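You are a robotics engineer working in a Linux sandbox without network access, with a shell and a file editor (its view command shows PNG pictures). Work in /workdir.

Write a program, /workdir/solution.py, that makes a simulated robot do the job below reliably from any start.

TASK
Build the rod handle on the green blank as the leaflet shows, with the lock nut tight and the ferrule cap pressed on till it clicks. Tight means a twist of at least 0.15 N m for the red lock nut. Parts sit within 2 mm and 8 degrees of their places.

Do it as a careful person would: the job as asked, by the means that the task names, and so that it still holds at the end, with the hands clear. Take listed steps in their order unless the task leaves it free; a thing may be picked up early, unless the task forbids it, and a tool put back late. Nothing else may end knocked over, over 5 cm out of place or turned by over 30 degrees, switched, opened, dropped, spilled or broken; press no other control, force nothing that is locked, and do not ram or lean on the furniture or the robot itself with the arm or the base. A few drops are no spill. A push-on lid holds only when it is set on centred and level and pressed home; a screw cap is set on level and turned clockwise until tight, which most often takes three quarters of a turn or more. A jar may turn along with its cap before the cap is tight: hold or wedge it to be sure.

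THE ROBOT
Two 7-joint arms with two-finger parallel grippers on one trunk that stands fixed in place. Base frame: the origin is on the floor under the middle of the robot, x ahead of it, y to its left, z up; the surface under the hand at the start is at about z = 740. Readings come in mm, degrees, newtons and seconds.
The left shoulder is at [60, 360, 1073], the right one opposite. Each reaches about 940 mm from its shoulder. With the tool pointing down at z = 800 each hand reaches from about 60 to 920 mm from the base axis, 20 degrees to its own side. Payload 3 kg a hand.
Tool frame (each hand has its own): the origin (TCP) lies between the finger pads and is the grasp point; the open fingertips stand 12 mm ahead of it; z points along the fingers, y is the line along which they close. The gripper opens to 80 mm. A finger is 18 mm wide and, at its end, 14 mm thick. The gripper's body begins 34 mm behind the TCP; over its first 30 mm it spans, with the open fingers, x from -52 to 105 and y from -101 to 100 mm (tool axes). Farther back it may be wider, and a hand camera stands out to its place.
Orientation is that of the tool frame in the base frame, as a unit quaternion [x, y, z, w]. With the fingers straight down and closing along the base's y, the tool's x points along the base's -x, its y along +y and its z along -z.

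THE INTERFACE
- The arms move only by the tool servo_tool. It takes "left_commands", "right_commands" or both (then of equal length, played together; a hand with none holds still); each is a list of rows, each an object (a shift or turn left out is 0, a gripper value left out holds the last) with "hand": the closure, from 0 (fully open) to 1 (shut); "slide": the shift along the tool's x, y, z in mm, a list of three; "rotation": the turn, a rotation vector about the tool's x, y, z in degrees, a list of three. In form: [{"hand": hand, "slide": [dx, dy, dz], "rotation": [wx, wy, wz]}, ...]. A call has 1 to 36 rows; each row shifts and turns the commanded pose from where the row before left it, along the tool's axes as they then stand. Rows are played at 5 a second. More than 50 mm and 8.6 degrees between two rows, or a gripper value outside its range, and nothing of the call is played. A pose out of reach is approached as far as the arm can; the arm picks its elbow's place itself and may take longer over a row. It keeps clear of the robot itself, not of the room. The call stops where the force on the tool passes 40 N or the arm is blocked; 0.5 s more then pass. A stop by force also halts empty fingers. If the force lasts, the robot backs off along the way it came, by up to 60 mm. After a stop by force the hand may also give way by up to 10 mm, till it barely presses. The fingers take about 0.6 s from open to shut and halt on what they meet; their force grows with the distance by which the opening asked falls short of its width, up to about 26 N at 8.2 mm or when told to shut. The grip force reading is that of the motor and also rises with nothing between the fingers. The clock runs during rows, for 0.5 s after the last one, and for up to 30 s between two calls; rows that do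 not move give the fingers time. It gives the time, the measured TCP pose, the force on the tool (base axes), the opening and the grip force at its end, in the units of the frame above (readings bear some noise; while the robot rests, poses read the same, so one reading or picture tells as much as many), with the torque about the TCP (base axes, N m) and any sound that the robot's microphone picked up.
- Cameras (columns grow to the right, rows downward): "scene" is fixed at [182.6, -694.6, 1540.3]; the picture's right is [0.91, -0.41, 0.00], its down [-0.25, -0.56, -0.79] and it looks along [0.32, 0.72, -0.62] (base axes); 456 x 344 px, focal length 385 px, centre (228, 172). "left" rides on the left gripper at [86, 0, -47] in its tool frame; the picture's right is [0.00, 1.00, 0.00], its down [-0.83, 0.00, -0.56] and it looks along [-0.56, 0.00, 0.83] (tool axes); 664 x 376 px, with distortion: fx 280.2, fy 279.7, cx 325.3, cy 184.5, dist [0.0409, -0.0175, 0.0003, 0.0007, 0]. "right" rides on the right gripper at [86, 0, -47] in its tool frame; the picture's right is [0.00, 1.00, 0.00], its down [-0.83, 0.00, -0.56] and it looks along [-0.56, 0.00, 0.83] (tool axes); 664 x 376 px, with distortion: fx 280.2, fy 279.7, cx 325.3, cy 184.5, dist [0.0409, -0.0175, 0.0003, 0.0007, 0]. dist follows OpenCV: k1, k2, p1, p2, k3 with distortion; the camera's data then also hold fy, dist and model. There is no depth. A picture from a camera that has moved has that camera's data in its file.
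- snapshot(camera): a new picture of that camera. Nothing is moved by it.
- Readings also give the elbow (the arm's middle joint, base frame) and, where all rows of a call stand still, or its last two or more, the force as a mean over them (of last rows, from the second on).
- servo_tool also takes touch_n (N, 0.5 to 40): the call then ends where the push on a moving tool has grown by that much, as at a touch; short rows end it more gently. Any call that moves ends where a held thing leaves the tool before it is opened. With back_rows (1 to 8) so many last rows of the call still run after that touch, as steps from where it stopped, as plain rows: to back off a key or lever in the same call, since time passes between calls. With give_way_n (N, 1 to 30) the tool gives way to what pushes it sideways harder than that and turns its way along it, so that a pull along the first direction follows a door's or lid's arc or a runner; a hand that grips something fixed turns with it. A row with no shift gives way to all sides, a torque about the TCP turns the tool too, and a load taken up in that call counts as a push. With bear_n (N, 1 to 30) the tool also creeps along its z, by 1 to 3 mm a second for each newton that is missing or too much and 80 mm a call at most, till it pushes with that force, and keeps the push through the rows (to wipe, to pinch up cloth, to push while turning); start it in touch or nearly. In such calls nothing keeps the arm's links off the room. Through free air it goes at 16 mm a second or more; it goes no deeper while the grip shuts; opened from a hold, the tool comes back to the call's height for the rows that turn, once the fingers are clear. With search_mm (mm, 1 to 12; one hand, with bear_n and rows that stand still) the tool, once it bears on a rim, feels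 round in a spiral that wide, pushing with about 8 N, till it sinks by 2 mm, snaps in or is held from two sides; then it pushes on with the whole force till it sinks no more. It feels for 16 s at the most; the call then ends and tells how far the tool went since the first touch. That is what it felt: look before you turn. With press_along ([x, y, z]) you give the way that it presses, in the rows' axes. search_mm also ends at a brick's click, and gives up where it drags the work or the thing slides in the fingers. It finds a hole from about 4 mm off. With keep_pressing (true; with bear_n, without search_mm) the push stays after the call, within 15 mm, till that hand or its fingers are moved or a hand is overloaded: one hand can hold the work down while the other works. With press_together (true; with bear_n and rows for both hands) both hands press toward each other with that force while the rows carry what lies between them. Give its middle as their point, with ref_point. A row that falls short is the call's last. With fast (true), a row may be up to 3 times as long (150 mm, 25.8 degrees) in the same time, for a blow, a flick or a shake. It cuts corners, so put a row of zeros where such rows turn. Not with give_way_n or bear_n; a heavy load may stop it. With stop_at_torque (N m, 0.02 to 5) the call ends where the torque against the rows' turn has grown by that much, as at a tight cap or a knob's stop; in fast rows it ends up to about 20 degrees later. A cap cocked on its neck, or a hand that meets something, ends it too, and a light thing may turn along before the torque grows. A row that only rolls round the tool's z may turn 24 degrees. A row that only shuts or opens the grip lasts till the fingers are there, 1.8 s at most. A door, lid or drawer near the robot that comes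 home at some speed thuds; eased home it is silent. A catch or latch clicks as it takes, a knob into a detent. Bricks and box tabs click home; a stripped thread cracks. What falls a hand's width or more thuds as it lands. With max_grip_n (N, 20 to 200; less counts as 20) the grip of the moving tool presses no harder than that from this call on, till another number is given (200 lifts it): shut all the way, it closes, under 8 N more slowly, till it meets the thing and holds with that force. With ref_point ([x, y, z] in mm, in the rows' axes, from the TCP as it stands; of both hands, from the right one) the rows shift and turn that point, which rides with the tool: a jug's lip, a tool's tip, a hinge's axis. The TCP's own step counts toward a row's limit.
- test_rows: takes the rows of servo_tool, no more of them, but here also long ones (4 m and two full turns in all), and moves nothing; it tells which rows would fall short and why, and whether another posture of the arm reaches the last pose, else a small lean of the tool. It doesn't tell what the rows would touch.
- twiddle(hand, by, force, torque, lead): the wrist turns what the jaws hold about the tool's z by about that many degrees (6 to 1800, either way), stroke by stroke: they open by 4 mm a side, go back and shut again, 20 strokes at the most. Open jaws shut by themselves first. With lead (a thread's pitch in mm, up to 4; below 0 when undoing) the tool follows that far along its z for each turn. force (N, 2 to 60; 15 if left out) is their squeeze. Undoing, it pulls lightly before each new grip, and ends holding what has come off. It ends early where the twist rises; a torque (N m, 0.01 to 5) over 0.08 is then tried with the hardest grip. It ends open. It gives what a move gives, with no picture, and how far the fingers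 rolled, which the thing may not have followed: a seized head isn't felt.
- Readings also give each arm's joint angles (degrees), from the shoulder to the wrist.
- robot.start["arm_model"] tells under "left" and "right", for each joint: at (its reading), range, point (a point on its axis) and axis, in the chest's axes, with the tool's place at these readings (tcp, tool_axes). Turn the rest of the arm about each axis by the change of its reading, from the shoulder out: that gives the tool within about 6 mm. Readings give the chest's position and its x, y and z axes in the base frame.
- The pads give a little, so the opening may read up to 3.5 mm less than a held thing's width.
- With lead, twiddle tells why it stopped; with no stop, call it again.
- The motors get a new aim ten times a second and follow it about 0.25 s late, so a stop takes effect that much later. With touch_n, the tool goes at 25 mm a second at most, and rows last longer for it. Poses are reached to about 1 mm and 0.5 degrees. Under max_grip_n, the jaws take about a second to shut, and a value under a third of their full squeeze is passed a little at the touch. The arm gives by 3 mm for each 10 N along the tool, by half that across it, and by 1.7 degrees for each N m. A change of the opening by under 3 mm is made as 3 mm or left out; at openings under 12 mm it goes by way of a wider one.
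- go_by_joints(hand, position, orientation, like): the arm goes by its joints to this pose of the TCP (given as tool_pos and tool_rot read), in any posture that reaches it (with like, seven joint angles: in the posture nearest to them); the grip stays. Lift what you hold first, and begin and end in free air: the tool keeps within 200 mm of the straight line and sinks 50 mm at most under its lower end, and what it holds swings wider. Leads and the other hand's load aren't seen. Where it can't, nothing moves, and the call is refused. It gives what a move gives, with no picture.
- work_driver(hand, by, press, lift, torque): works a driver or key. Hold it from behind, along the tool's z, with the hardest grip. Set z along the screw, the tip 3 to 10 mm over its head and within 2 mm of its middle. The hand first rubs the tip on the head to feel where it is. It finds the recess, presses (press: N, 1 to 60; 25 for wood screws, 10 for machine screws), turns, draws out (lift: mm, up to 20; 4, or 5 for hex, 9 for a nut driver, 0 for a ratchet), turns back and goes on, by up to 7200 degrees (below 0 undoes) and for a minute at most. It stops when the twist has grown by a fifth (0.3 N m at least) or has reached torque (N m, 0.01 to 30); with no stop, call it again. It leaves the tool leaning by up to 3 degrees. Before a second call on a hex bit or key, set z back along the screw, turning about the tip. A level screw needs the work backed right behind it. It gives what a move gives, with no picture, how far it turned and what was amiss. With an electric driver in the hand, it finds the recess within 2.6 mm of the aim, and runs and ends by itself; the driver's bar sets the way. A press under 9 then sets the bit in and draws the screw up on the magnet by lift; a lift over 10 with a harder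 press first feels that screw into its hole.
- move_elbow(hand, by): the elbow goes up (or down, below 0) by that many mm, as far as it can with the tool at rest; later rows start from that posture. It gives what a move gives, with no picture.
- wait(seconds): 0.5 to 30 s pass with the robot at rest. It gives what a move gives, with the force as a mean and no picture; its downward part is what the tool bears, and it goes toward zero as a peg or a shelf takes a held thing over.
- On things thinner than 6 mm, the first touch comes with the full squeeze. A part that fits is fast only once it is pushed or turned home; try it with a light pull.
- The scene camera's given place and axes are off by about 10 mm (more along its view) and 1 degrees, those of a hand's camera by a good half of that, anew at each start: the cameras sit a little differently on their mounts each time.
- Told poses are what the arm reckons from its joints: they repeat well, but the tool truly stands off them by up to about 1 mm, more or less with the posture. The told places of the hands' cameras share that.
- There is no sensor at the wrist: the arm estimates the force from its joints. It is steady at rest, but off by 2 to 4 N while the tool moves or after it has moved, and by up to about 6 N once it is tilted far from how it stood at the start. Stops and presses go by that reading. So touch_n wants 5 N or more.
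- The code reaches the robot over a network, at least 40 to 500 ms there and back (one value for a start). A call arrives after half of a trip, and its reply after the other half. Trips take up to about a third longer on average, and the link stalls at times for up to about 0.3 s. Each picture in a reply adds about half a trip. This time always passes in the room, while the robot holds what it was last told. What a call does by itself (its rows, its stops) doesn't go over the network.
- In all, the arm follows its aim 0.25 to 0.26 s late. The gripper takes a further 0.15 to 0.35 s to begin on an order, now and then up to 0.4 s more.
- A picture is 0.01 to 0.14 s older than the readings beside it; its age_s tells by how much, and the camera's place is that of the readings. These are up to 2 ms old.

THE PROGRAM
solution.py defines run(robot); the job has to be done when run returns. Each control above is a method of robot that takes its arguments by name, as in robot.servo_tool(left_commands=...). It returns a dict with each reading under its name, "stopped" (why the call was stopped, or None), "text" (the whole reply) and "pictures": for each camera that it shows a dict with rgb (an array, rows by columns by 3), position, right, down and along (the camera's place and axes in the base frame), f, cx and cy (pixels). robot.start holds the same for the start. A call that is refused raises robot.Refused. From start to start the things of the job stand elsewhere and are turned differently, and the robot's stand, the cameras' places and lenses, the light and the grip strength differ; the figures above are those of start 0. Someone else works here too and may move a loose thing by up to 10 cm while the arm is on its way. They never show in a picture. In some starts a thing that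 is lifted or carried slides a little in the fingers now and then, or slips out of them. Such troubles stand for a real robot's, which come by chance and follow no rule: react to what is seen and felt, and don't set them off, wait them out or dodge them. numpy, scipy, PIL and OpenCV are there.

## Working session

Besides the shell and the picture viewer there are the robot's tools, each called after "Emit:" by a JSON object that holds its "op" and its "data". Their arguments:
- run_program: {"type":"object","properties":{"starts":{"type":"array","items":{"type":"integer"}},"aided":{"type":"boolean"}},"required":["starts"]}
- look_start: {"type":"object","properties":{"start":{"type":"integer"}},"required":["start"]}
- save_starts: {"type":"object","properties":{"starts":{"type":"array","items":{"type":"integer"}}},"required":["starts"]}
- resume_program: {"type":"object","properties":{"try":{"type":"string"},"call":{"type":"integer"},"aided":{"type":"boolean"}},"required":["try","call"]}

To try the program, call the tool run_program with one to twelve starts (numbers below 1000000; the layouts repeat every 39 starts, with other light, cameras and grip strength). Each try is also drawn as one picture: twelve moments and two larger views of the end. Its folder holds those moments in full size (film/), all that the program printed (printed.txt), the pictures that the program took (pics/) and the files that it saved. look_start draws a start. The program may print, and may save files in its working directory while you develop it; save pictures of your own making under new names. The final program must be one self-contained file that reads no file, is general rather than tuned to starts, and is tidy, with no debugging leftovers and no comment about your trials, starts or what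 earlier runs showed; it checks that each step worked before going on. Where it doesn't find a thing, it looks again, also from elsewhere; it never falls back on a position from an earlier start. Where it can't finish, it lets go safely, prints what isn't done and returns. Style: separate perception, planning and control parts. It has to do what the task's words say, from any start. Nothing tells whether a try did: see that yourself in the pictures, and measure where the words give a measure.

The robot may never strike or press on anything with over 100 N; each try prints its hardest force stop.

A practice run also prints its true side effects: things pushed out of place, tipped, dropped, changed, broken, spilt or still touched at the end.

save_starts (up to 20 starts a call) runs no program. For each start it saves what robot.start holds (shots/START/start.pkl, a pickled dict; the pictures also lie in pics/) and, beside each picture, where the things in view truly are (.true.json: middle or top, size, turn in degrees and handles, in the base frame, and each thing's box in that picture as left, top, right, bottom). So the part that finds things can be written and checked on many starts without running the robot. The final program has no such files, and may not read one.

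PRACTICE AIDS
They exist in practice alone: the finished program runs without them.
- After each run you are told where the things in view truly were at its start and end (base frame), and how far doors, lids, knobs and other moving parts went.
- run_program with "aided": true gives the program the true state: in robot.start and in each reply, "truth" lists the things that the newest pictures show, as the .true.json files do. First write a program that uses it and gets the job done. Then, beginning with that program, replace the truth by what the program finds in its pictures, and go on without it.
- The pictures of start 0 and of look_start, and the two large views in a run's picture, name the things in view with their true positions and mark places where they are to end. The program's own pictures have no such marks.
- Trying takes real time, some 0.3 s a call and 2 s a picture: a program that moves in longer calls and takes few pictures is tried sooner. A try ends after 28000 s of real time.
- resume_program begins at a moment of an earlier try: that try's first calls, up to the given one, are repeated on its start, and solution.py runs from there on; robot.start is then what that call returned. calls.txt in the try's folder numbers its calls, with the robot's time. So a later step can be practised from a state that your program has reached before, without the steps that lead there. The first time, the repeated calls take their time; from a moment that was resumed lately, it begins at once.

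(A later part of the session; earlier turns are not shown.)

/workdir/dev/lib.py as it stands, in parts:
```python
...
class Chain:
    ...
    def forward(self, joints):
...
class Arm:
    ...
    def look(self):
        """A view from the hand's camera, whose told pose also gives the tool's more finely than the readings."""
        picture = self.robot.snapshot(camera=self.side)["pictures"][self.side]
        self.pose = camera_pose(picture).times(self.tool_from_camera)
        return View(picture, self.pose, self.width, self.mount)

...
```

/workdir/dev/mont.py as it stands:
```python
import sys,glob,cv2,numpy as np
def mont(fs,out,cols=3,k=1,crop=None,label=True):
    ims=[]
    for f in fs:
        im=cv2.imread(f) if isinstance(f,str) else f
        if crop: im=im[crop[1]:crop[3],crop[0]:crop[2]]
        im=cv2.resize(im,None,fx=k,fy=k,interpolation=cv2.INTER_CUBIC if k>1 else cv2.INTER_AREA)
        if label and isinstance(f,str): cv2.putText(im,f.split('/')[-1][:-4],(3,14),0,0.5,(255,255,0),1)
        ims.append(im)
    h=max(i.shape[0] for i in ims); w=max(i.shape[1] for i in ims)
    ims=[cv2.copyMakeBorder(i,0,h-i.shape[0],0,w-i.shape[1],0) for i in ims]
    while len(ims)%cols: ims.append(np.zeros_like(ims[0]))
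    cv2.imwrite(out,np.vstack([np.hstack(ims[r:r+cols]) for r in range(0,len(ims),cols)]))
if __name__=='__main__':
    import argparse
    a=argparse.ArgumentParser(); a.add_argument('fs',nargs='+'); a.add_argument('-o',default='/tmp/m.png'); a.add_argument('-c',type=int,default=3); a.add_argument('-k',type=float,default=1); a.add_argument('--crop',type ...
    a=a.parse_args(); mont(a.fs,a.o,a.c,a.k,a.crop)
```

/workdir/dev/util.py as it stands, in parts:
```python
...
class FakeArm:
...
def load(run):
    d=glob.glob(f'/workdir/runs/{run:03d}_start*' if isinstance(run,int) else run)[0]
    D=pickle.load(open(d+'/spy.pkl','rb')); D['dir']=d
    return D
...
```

View /tmp/m.png

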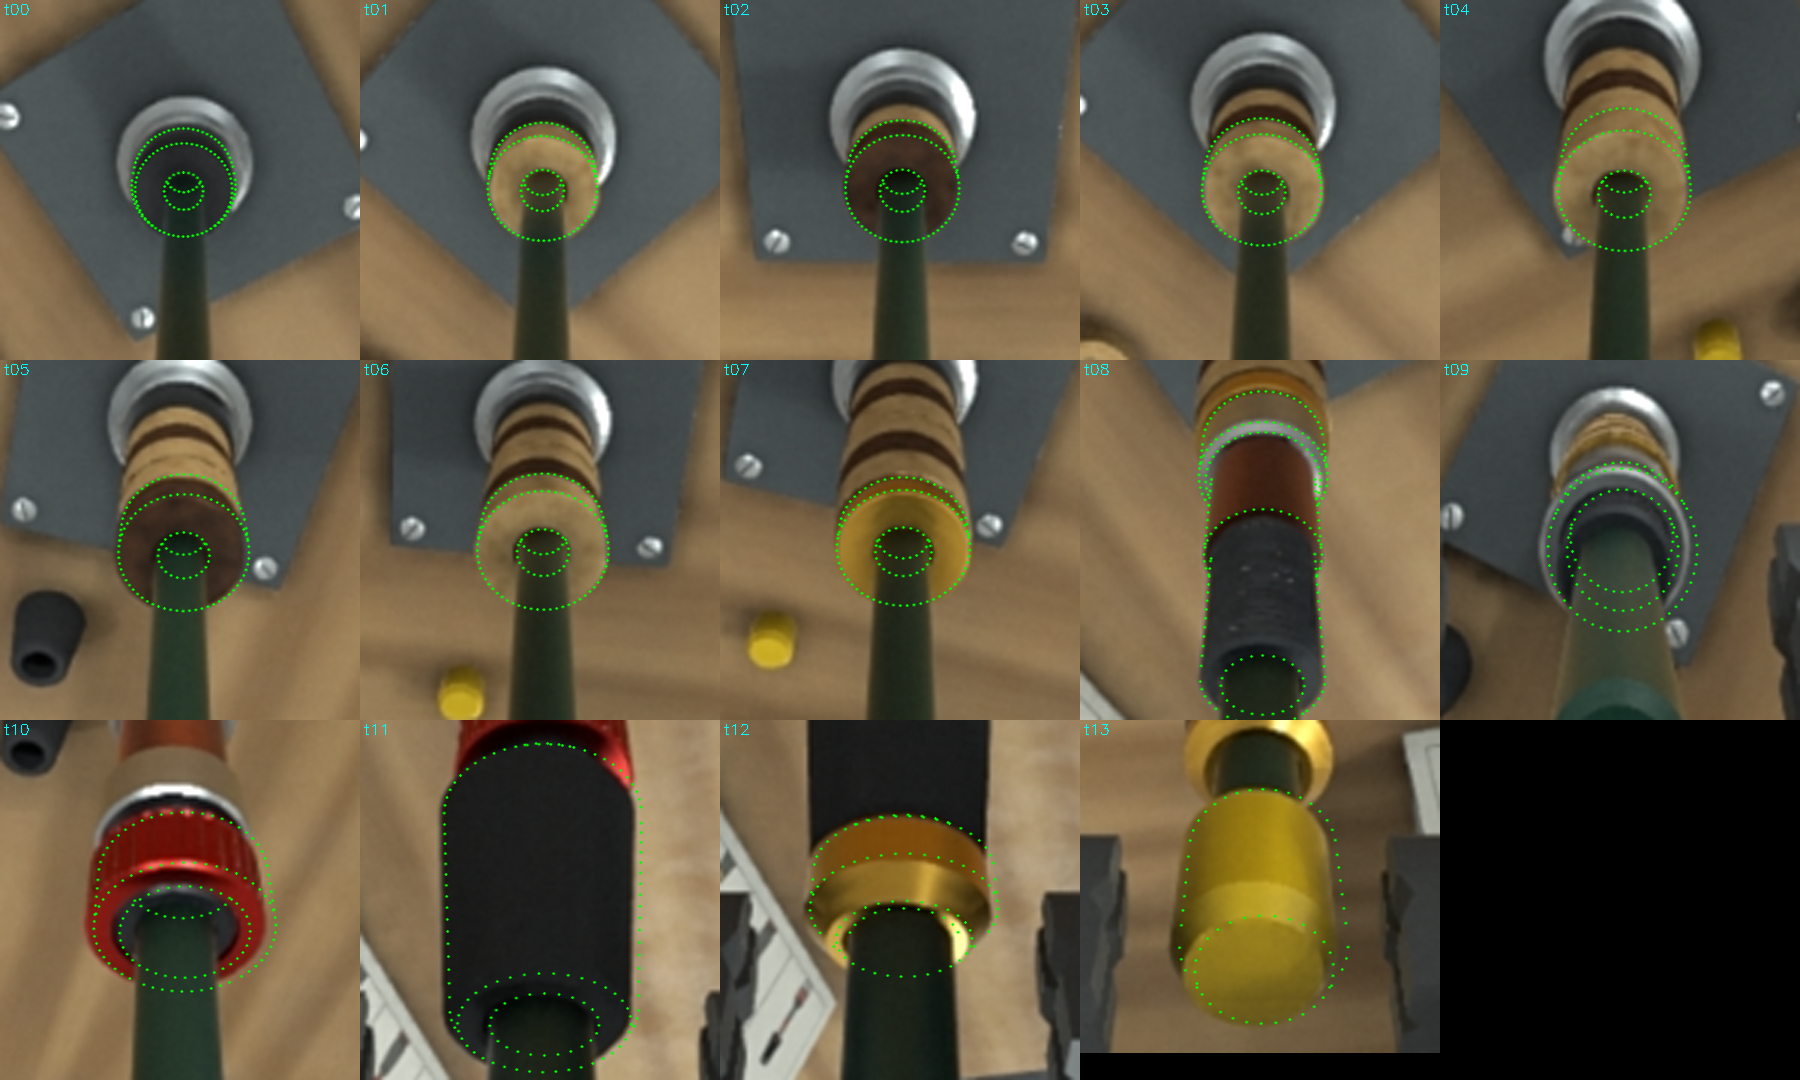

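```bash
cd /workdir; grep -h -A2 "touch at" runs/020_start{3,5,8,11,13}/notes.txt | cut -c1-420 | grep -v '^--' | head -45
```

```text
[41]    touch at [-0.6 -1.1 -4.4] [ 1.   1.2 -0.5] stopped in row 6 (left hand): the force on the tool changed by as much as was asked; the commanded pose now lies on the row's line, as far along as the tool got
[42]    search [ -1.   -2.1 -54.2] stopped in row 3 (left hand): it sank and bears again, or is held from two sides; the commanded pose is now the measured one time_s: 85.3
left_tool_pos: [714.9, 121.1, 976.1]
[88]    touch at [-0.  -1.1 -4.5] [-0.9 -0.8  0.6] stopped in row 6 (left hand): the force on the tool changed by as much as was asked; the commanded pose now lies on the row's line, as far along as the tool got
[89]    search [ -1.4  -1.8 -52.3] stopped in row 3 (left hand): it sank and bears again, or is held from two sides; the commanded pose is now the measured one time_s: 164.6
left_tool_pos: [714.8, 120.6, 976.1]
[113]    touch at [ 0.  -0.8 -5.3] [-1.6 -0.8  1.3] stopped in row 6 (left hand): the force on the tool changed by as much as was asked; the commanded pose now lies on the row's line, as far along as the tool got
[114]    search [ -0.8  -1.9 -52.1] stopped in row 3 (left hand): it sank and bears again, or is held from two sides; the commanded pose is now the measured one time_s: 208.1
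left_tool_pos: [714.8, 120.6, 976.1]
[138]    touch at [-0.9 -0.  -5.7] [0.1 1.8 0.3] stopped in row 6 (left hand): the force on the tool changed by as much as was asked; the commanded pose now lies on the row's line, as far along as the tool got
[139]    search [ -0.9   0.2 -53.6] stopped in row 3 (left hand): it sank and bears again, or is held from two sides; the commanded pose is now the measured one time_s: 250.8
left_tool_pos: [715.1, 122.0, 975.9]
[163]    touch at [ 0.3  0.4 -4. ] [ 0.8  0.  -0.2] stopped in row 6 (left hand): the force on the tool changed by as much as was asked; the commanded pose now lies on the row's line, as far along as the tool got
[164]    search [ -1.1  -1.1 -12.8] stopped in row 3 (left hand): it sank and bears again, or is held from two sides; the commanded pose is now the measured one time_s: 297.1
left_tool_pos: [714.9, 122.6, 1015.2]
[41]    touch at [ 0.1 -0.5 -6.1] [ 1.   0.1 -0.9] stopped in row 6 (left hand): the force on the tool changed by as much as was asked; the commanded pose now lies on the row's line, as far along as the tool got
[42]    search [  0.5  -0.5 -55. ] stopped in row 3 (left hand): it sank and bears again, or is held from two sides; the commanded pose is now the measured one time_s: 92.8
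left_tool_pos: [665.2, 70.8, 975.9]
[182]    touch at [-0.7  0.6 -4.2] [-0.1  2.1 -0.6] stopped in row 6 (right hand): the force on the tool changed by as much as was asked; the commanded pose now lies on the row's line, as far along as the tool got
[183]    search [ -2.6  -3.2 -83.9] None time_s: 334.5
left_tool_pos: [399.8, 480.1, 1150.2]
[395]    touch at [-0.5  0.3 -6.1] [ 0.6 -1.2  0. ] stopped in row 6 (right hand): the force on the tool changed by as much as was asked; the commanded pose now lies on the row's line, as far along as the tool got
[396]    search [ -0.5   0.2 -59.6] stopped in row 3 (right hand): it sank and bears again, or is held from two sides; the commanded pose is now the measured one time_s: 824.2
left_tool_pos: [399.8, 480.1, 1150.2]
[439]    touch at [-0.3  0.6 -5.8] [-0.8  0.6  0. ] stopped in row 6 (right hand): the force on the tool changed by as much as was asked; the commanded pose now lies on the row's line, as far along as the tool got
[440]    search [ -0.3   1.2 -14.2] stopped in row 3 (right hand): it sank and bears again, or is held from two sides; the commanded pose is now the measured one time_s: 897.3
left_tool_pos: [399.9, 480.2, 1150.1]
[41]    touch at [-0.2  0.1 -4.2] [0.4 0.3 1.1] stopped in row 6 (right hand): the force on the tool changed by as much as was asked; the commanded pose now lies on the row's line, as far along as the tool got
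[42]    search [-2.4  0.5 -5.3] stopped in row 3 (right hand): it sank and bears again, or is held from two sides; the commanded pose is now the measured one time_s: 80.2
left_tool_pos: [400.0, 480.0, 1150.5]
[389]    touch at [-0.3  0.4 -4.9] [0.5 0.5 0.8] stopped in row 6 (right hand): the force on the tool changed by as much as was asked; the commanded pose now lies on the row's line, as far along as the tool got
[390]    search [ -1.5   0.4 -12.4] stopped in row 3 (right hand): it sank and bears again, or is held from two sides; the commanded pose is now the measured one time_s: 737.1
left_tool_pos: [399.8, 480.2, 1150.0]
[447]    touch at [-0.6  1.1 -5.8] [-0.4  1.8  1.4] stopped in row 6 (right hand): the force on the tool changed by as much as was asked; the commanded pose now lies on the row's line, as far along as the tool got
[448]    search [ -0.9   1.2 -14.3] stopped in row 3 (right hand): it sank and bears again, or is held from two sides; the commanded pose is now the measured one time_s: 832.4
left_tool_pos: [400.0, 480.3, 1150.0]
[41]    touch at [-0.5  0.  -5.4] [-0.4  0.5  1.1] stopped in row 6 (right hand): the force on the tool changed by as much as was asked; the commanded pose now lies on the row's line, as far along as the tool got
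[42]    search [ -0.3  -0.8 -53.6] stopped in row 3 (right hand): it sank and bears again, or is held from two sides; the commanded pose is now the measured one time_s: 78.9
left_tool_pos: [400.1, 479.2, 1149.4]
[161]    touch at [ 0.9 -0.3 -5.2] [ 1.2 -0.2  2. ] stopped in row 6 (right hand): the force on the tool changed by as much as was asked; the commanded pose now lies on the row's line, as far along as the tool got
[162]    search [  1.6  -0.7 -52.6] stopped in row 3 (right hand): it sank and bears again, or is held from two sides; the commanded pose is now the measured one time_s: 259.2
left_tool_pos: [400.2, 479.2, 1149.4]
[379]    touch at [ 0.   0.1 -5. ] [ 0.3  0.8 -0.9] stopped in row 6 (right hand): the force on the tool changed by as much as was asked; the commanded pose now lies on the row's line, as far along as the tool got
[380]    search [ -1.   -0.4 -59.3] stopped in row 3 (right hand): it sank and bears again, or is held from two sides; the commanded pose is now the measured one time_s: 711.0
left_tool_pos: [399.9, 480.1, 1150.1]
```

```bash
cd /workdir; cat > /tmp/a.py <<'E'
from util import *
import re,collections
C=collections.Counter(); ex={}
for d in sorted(glob.glob('/workdir/runs/020_start*')+glob.glob('/workdir/runs/018_start*')):
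    D=load(d)
    for n,k,r in D['log']:
        t=r.get('text','').split('time_s')[0].strip()
        key=(n,re.sub(r'[-\d.]+','#',t)[:260],bool(r.get('stopped')))
        C[key]+=1
for k,v in C.most_common(): 
    if k[0]!='snapshot': print(v,k)
print([k for k in r.keys()])
E
dev/py /tmp/a.py; grep -h -i "short" runs/0{0,1}*/calls.txt | cut -c1-300 | head -5; head -5 runs/020_start3/calls.txt | cut -c1-250
```

```text
3460 ('servo_tool', '', False)
522 ('go_by_joints', '', False)
109 ('servo_tool', '', True)
1 ('go_by_joints', '', True)
['stopped', 'text', 'time_s', 'left_tool_pos', 'left_tool_rot', 'left_ft_force', 'left_torque', 'left_width', 'left_grasp_force', 'left_joint angles', 'left_elbow', 'right_tool_pos', 'right_tool_rot', 'right_ft_force', 'right_torque', 'right_width', 'right_grasp_force', 'right_joint angles', 'right_elbow', 'chest position', 'chest axes', 'truth']
1 2.2 s servo_tool
2 2.5 s snapshot
3 2.9 s snapshot
4 5.8 s servo_tool
5 6.1 s snapshot
```

```bash
cd /workdir; cat > /tmp/a.py <<'E'
from util import *
import re,collections
C=collections.Counter(); ex={}
for d in sorted(glob.glob('/workdir/runs/020_start*')+glob.glob('/workdir/runs/018_start*')):
    D=load(d)
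    for n,k,r in D['log']:
        t=r.get('text','')
        extra=' | '.join(l for l in t.split('\n') if not re.match(r'(left_|right_|chest|time_s|truth)',l))
        key=(n,re.sub(r'[-\d.]+','#',extra)[:330],re.sub(r'[-\d.]+','#',r.get('stopped') or '')[:260])
        C[key]+=1
for k,v in C.most_common(): 
    if k[0]!='snapshot': print(v,k)
E
dev/py /tmp/a.py | sed 's/left/L/g; s/right/L/g' | cut -c1-520 | head -30
```

```text
1674 ('servo_tool', "L joints allow a turn about the tool's z of: [#, #]", '')
1516 ('servo_tool', "L joints allow a turn about the tool's z of: [#, #]", '')
507 ('go_by_joints', '', '')
125 ('servo_tool', "L joints allow a turn about the tool's z of: [#, #] | L joints allow a turn about the tool's z of: [#, #]", '')
63 ('servo_tool', "L joints allow a turn about the tool's z of: [#, #] | heard: thud", '')
32 ('servo_tool', "L joints allow a turn about the tool's z of: [#, #] | heard: thud", '')
30 ('servo_tool', "L joints allow a turn about the tool's z of: [#, #] | stopped in row # (L hand): the force on the tool changed by as much as was asked; the commanded pose now lies on the row's line, as far along as the tool got", "stopped in row # (L hand): the force on the tool changed by as much as was asked; the commanded pose now lies on the row's line, as far along as the tool got")
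23 ('servo_tool', "L joints allow a turn about the tool's z of: [#, #] | stopped in row # (L hand): the force on the tool changed by as much as was asked; the commanded pose now lies on the row's line, as far along as the tool got", "stopped in row # (L hand): the force on the tool changed by as much as was asked; the commanded pose now lies on the row's line, as far along as the tool got")
23 ('servo_tool', "L joints allow a turn about the tool's z of: [#, #] | the L tool went since the first touch: [#, #, #] | stopped in row # (L hand): it sank and bears again, or is held from two sides; the commanded pose is now the measured one", 'stopped in row # (L hand): it sank and bears again, or is held from two sides; the commanded pose is now the measured one')
21 ('servo_tool', "L joints allow a turn about the tool's z of: [#, #] | the L tool went since the first touch: [#, #, #] | stopped in row # (L hand): it sank and bears again, or is held from two sides; the commanded pose is now the measured one", 'stopped in row # (L hand): it sank and bears again, or is held from two sides; the commanded pose is now the measured one')
19 ('servo_tool', "L joints allow a turn about the tool's z of: [#, #] | L joints allow a turn about the tool's z of: [#, #] | stops so far: #, the hardest at # N", '')
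13 ('go_by_joints', 'stops so far: #, the hardest at # N', '')
9 ('servo_tool', "L joints allow a turn about the tool's z of: [#, #] | heard: snap", '')
6 ('servo_tool', "L joints allow a turn about the tool's z of: [#, #] | the L forearm leant on something, up to # N | stops so far: #, the hardest at # N", '')
6 ('servo_tool', "L hand out of reach, approached as far as the arm can: row # (row #: the arm is stretched; short by # mm and # degrees) | L hand out of reach, approached as far as the arm can: row # (row #: the arm is stretched; short by # mm and # degrees) | L joints allow a turn about the tool's z of: [#, #] | L joints allow a t", '')
3 ('servo_tool', "L joints allow a turn about the tool's z of: [#, #] | the L forearm leant on something, up to # N | stops so far: #, the hardest at # N | stopped in row # (L hand): the force on the tool passed its limit at # N (the readings are from after the stop); the commanded pose is now the measured one", 'stopped in row # (L hand): the force on the tool passed its limit at # N (the readings are from after the stop); the commanded pose is now the measured one')
3 ('servo_tool', "L joints allow a turn about the tool's z of: [#, #] | the L forearm leant on something, up to # N | stops so far: #, the hardest at # N | stopped in row # (L hand): the arm was blocked (forearm on something outside); the commanded pose is now the measured one", 'stopped in row # (L hand): the arm was blocked (forearm on something outside); the commanded pose is now the measured one')
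3 ('servo_tool', "L joints allow a turn about the tool's z of: [#, #] | L joints allow a turn about the tool's z of: [#, #] | stops so far: #", '')
2 ('servo_tool', "L joints allow a turn about the tool's z of: [#, #] | heard: thud, thud", '')
2 ('go_by_joints', 'stops so far: #', '')
2 ('servo_tool', "L joints allow a turn about the tool's z of: [#, #] | heard: thud | stopped in row # (L hand): the held thing L the tool; the commanded pose is now the measured one", 'stopped in row # (L hand): the held thing L the tool; the commanded pose is now the measured one')
2 ('servo_tool', "L joints allow a turn about the tool's z of: [#, #] | stopped in row # (L hand): the held thing L the tool; the commanded pose is now the measured one", 'stopped in row # (L hand): the held thing L the tool; the commanded pose is now the measured one')
1 ('servo_tool', "L joints allow a turn about the tool's z of: [#, #] | stops so far: #, the hardest at # N", '')
1 ('servo_tool', "L joints allow a turn about the tool's z of: [#, #] | the L forearm leant on something, up to # N | stops so far: #, the hardest at # N | stopped in row # (L hand): the arm was blocked; the commanded pose is now the measured one", 'stopped in row # (L hand): the arm was blocked; the commanded pose is now the measured one')
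1 ('servo_tool', "L joints allow a turn about the tool's z of: [#, #] | the L forearm leant on something, up to # N | stops so far: # | stopped in row # (L hand): the arm was blocked (forearm on something outside); the commanded pose is now the measured one", 'stopped in row # (L hand): the arm was blocked (forearm on something outside); the commanded pose is now the measured one')
1 ('servo_tool', "L joints allow a turn about the tool's z of: [#, #] | the L forearm leant on something, up to # N | stops so far: #", '')
1 ('servo_tool', "L joints allow a turn about the tool's z of: [#, #] | heard: snap", '')
1 ('servo_tool', "L joints allow a turn about the tool's z of: [#, #] | the L tool went since the first touch: [#, #, #]", '')
1 ('go_by_joints', 'heard: thud | stopped (L hand): the held thing L the tool; the commanded pose is now the measured one', 'stopped (L hand): the held thing L the tool; the commanded pose is now the measured one')
1 ('servo_tool', "L joints allow a turn about the tool's z of: [#, #] | heard: thud, thud", '')
```

```bash
cd /workdir; cp -r src /tmp/src_old; cp dev/lib.py dev/lib_old.py; cat > /tmp/a.py <<'E'
from util import *
import re
for d in sorted(glob.glob('/workdir/runs/020_start*')+glob.glob('/workdir/runs/018_start*')):
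    D=load(d)
    for n,k,r in D['log']:
        t=r.get('text','')
        if 'out of reach' in t: print(d[-10:],[l[-70:] for l in t.split('\n') if 'out of reach' in l],r['left_joint angles'],r['right_joint angles'])
print(D['start']['arm_model']['left']['range'],D['start']['arm_model']['right']['range'])
ch=FakeArm(D['start'],'left').chain
for j4 in (20,24,27,30,32,34,36,40,45):
    P=ch.forward(np.array([[0,40,0,j4,0,60,0.]])); print(j4,np.linalg.norm(P.points[0,5]-ch.shoulder).round(1),end='; ')
E
dev/py /tmp/a.py
```

```text
018_start3 [' row 8 (row 8: the arm is stretched; short by 23.0 mm and 6.0 degrees)', ' row 8 (row 8: the arm is stretched; short by 22.0 mm and 5.0 degrees)'] [7.0, 58.1, 18.0, 28.9, 3.1, 116.3, 39.9] [4.5, 59.3, 26.7, 28.5, -3.9, 116.3, 41.7]
018_start4 [' row 8 (row 8: the arm is stretched; short by 23.0 mm and 6.0 degrees)', ' row 8 (row 8: the arm is stretched; short by 24.0 mm and 6.0 degrees)'] [3.4, 57.7, 27.7, 31.5, -4.3, 114.9, 41.7] [8.0, 60.9, 16.9, 23.5, 3.7, 118.6, 39.9]
018_start5 [' row 8 (row 8: the arm is stretched; short by 22.0 mm and 5.0 degrees)', ' row 8 (row 8: the arm is stretched; short by 22.0 mm and 5.0 degrees)'] [8.3, 61.5, 16.6, 22.4, 3.6, 118.8, 40.0] [4.2, 57.9, 25.7, 30.9, -2.9, 115.0, 41.6]
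018_start7 [' row 8 (row 8: the arm is stretched; short by 22.0 mm and 5.0 degrees)', ' row 8 (row 8: the arm is stretched; short by 23.0 mm and 6.0 degrees)'] [4.1, 58.6, 26.4, 29.6, -3.1, 115.6, 41.7] [4.9, 59.9, 26.7, 27.0, -4.1, 116.9, 41.3]
020_start3 [' row 8 (row 8: the arm is stretched; short by 23.0 mm and 5.0 degrees)', ' row 8 (row 8: the arm is stretched; short by 22.0 mm and 5.0 degrees)'] [5.8, 61.4, 25.5, 24.1, -3.4, 118.3, 41.6] [5.3, 61.0, 26.6, 25.1, -4.2, 117.9, 41.8]
020_start9 [' row 8 (row 8: the arm is stretched; short by 23.0 mm and 6.0 degrees)', ' row 8 (row 8: the arm is stretched; short by 22.0 mm and 5.0 degrees)'] [4.7, 59.0, 25.5, 28.6, -2.7, 116.3, 41.3] [4.0, 61.1, 31.4, 25.9, -8.0, 117.6, 42.6]
[[-164.0, 164.0], [-99.0, 99.0], [-164.0, 164.0], [6.0, 174.0], [-164.0, 164.0], [-33.0, 179.0], [-209.0, 119.0]] [[-164.0, 164.0], [-99.0, 99.0], [-164.0, 164.0], [6.0, 174.0], [-164.0, 164.0], [-33.0, 179.0], [-209.0, 119.0]]
20 718.1; 24 719.2; 27 719.4; 30 719.1; 32 718.6; 34 718.0; 36 717.1; 40 714.6; 45 710.4; 
```

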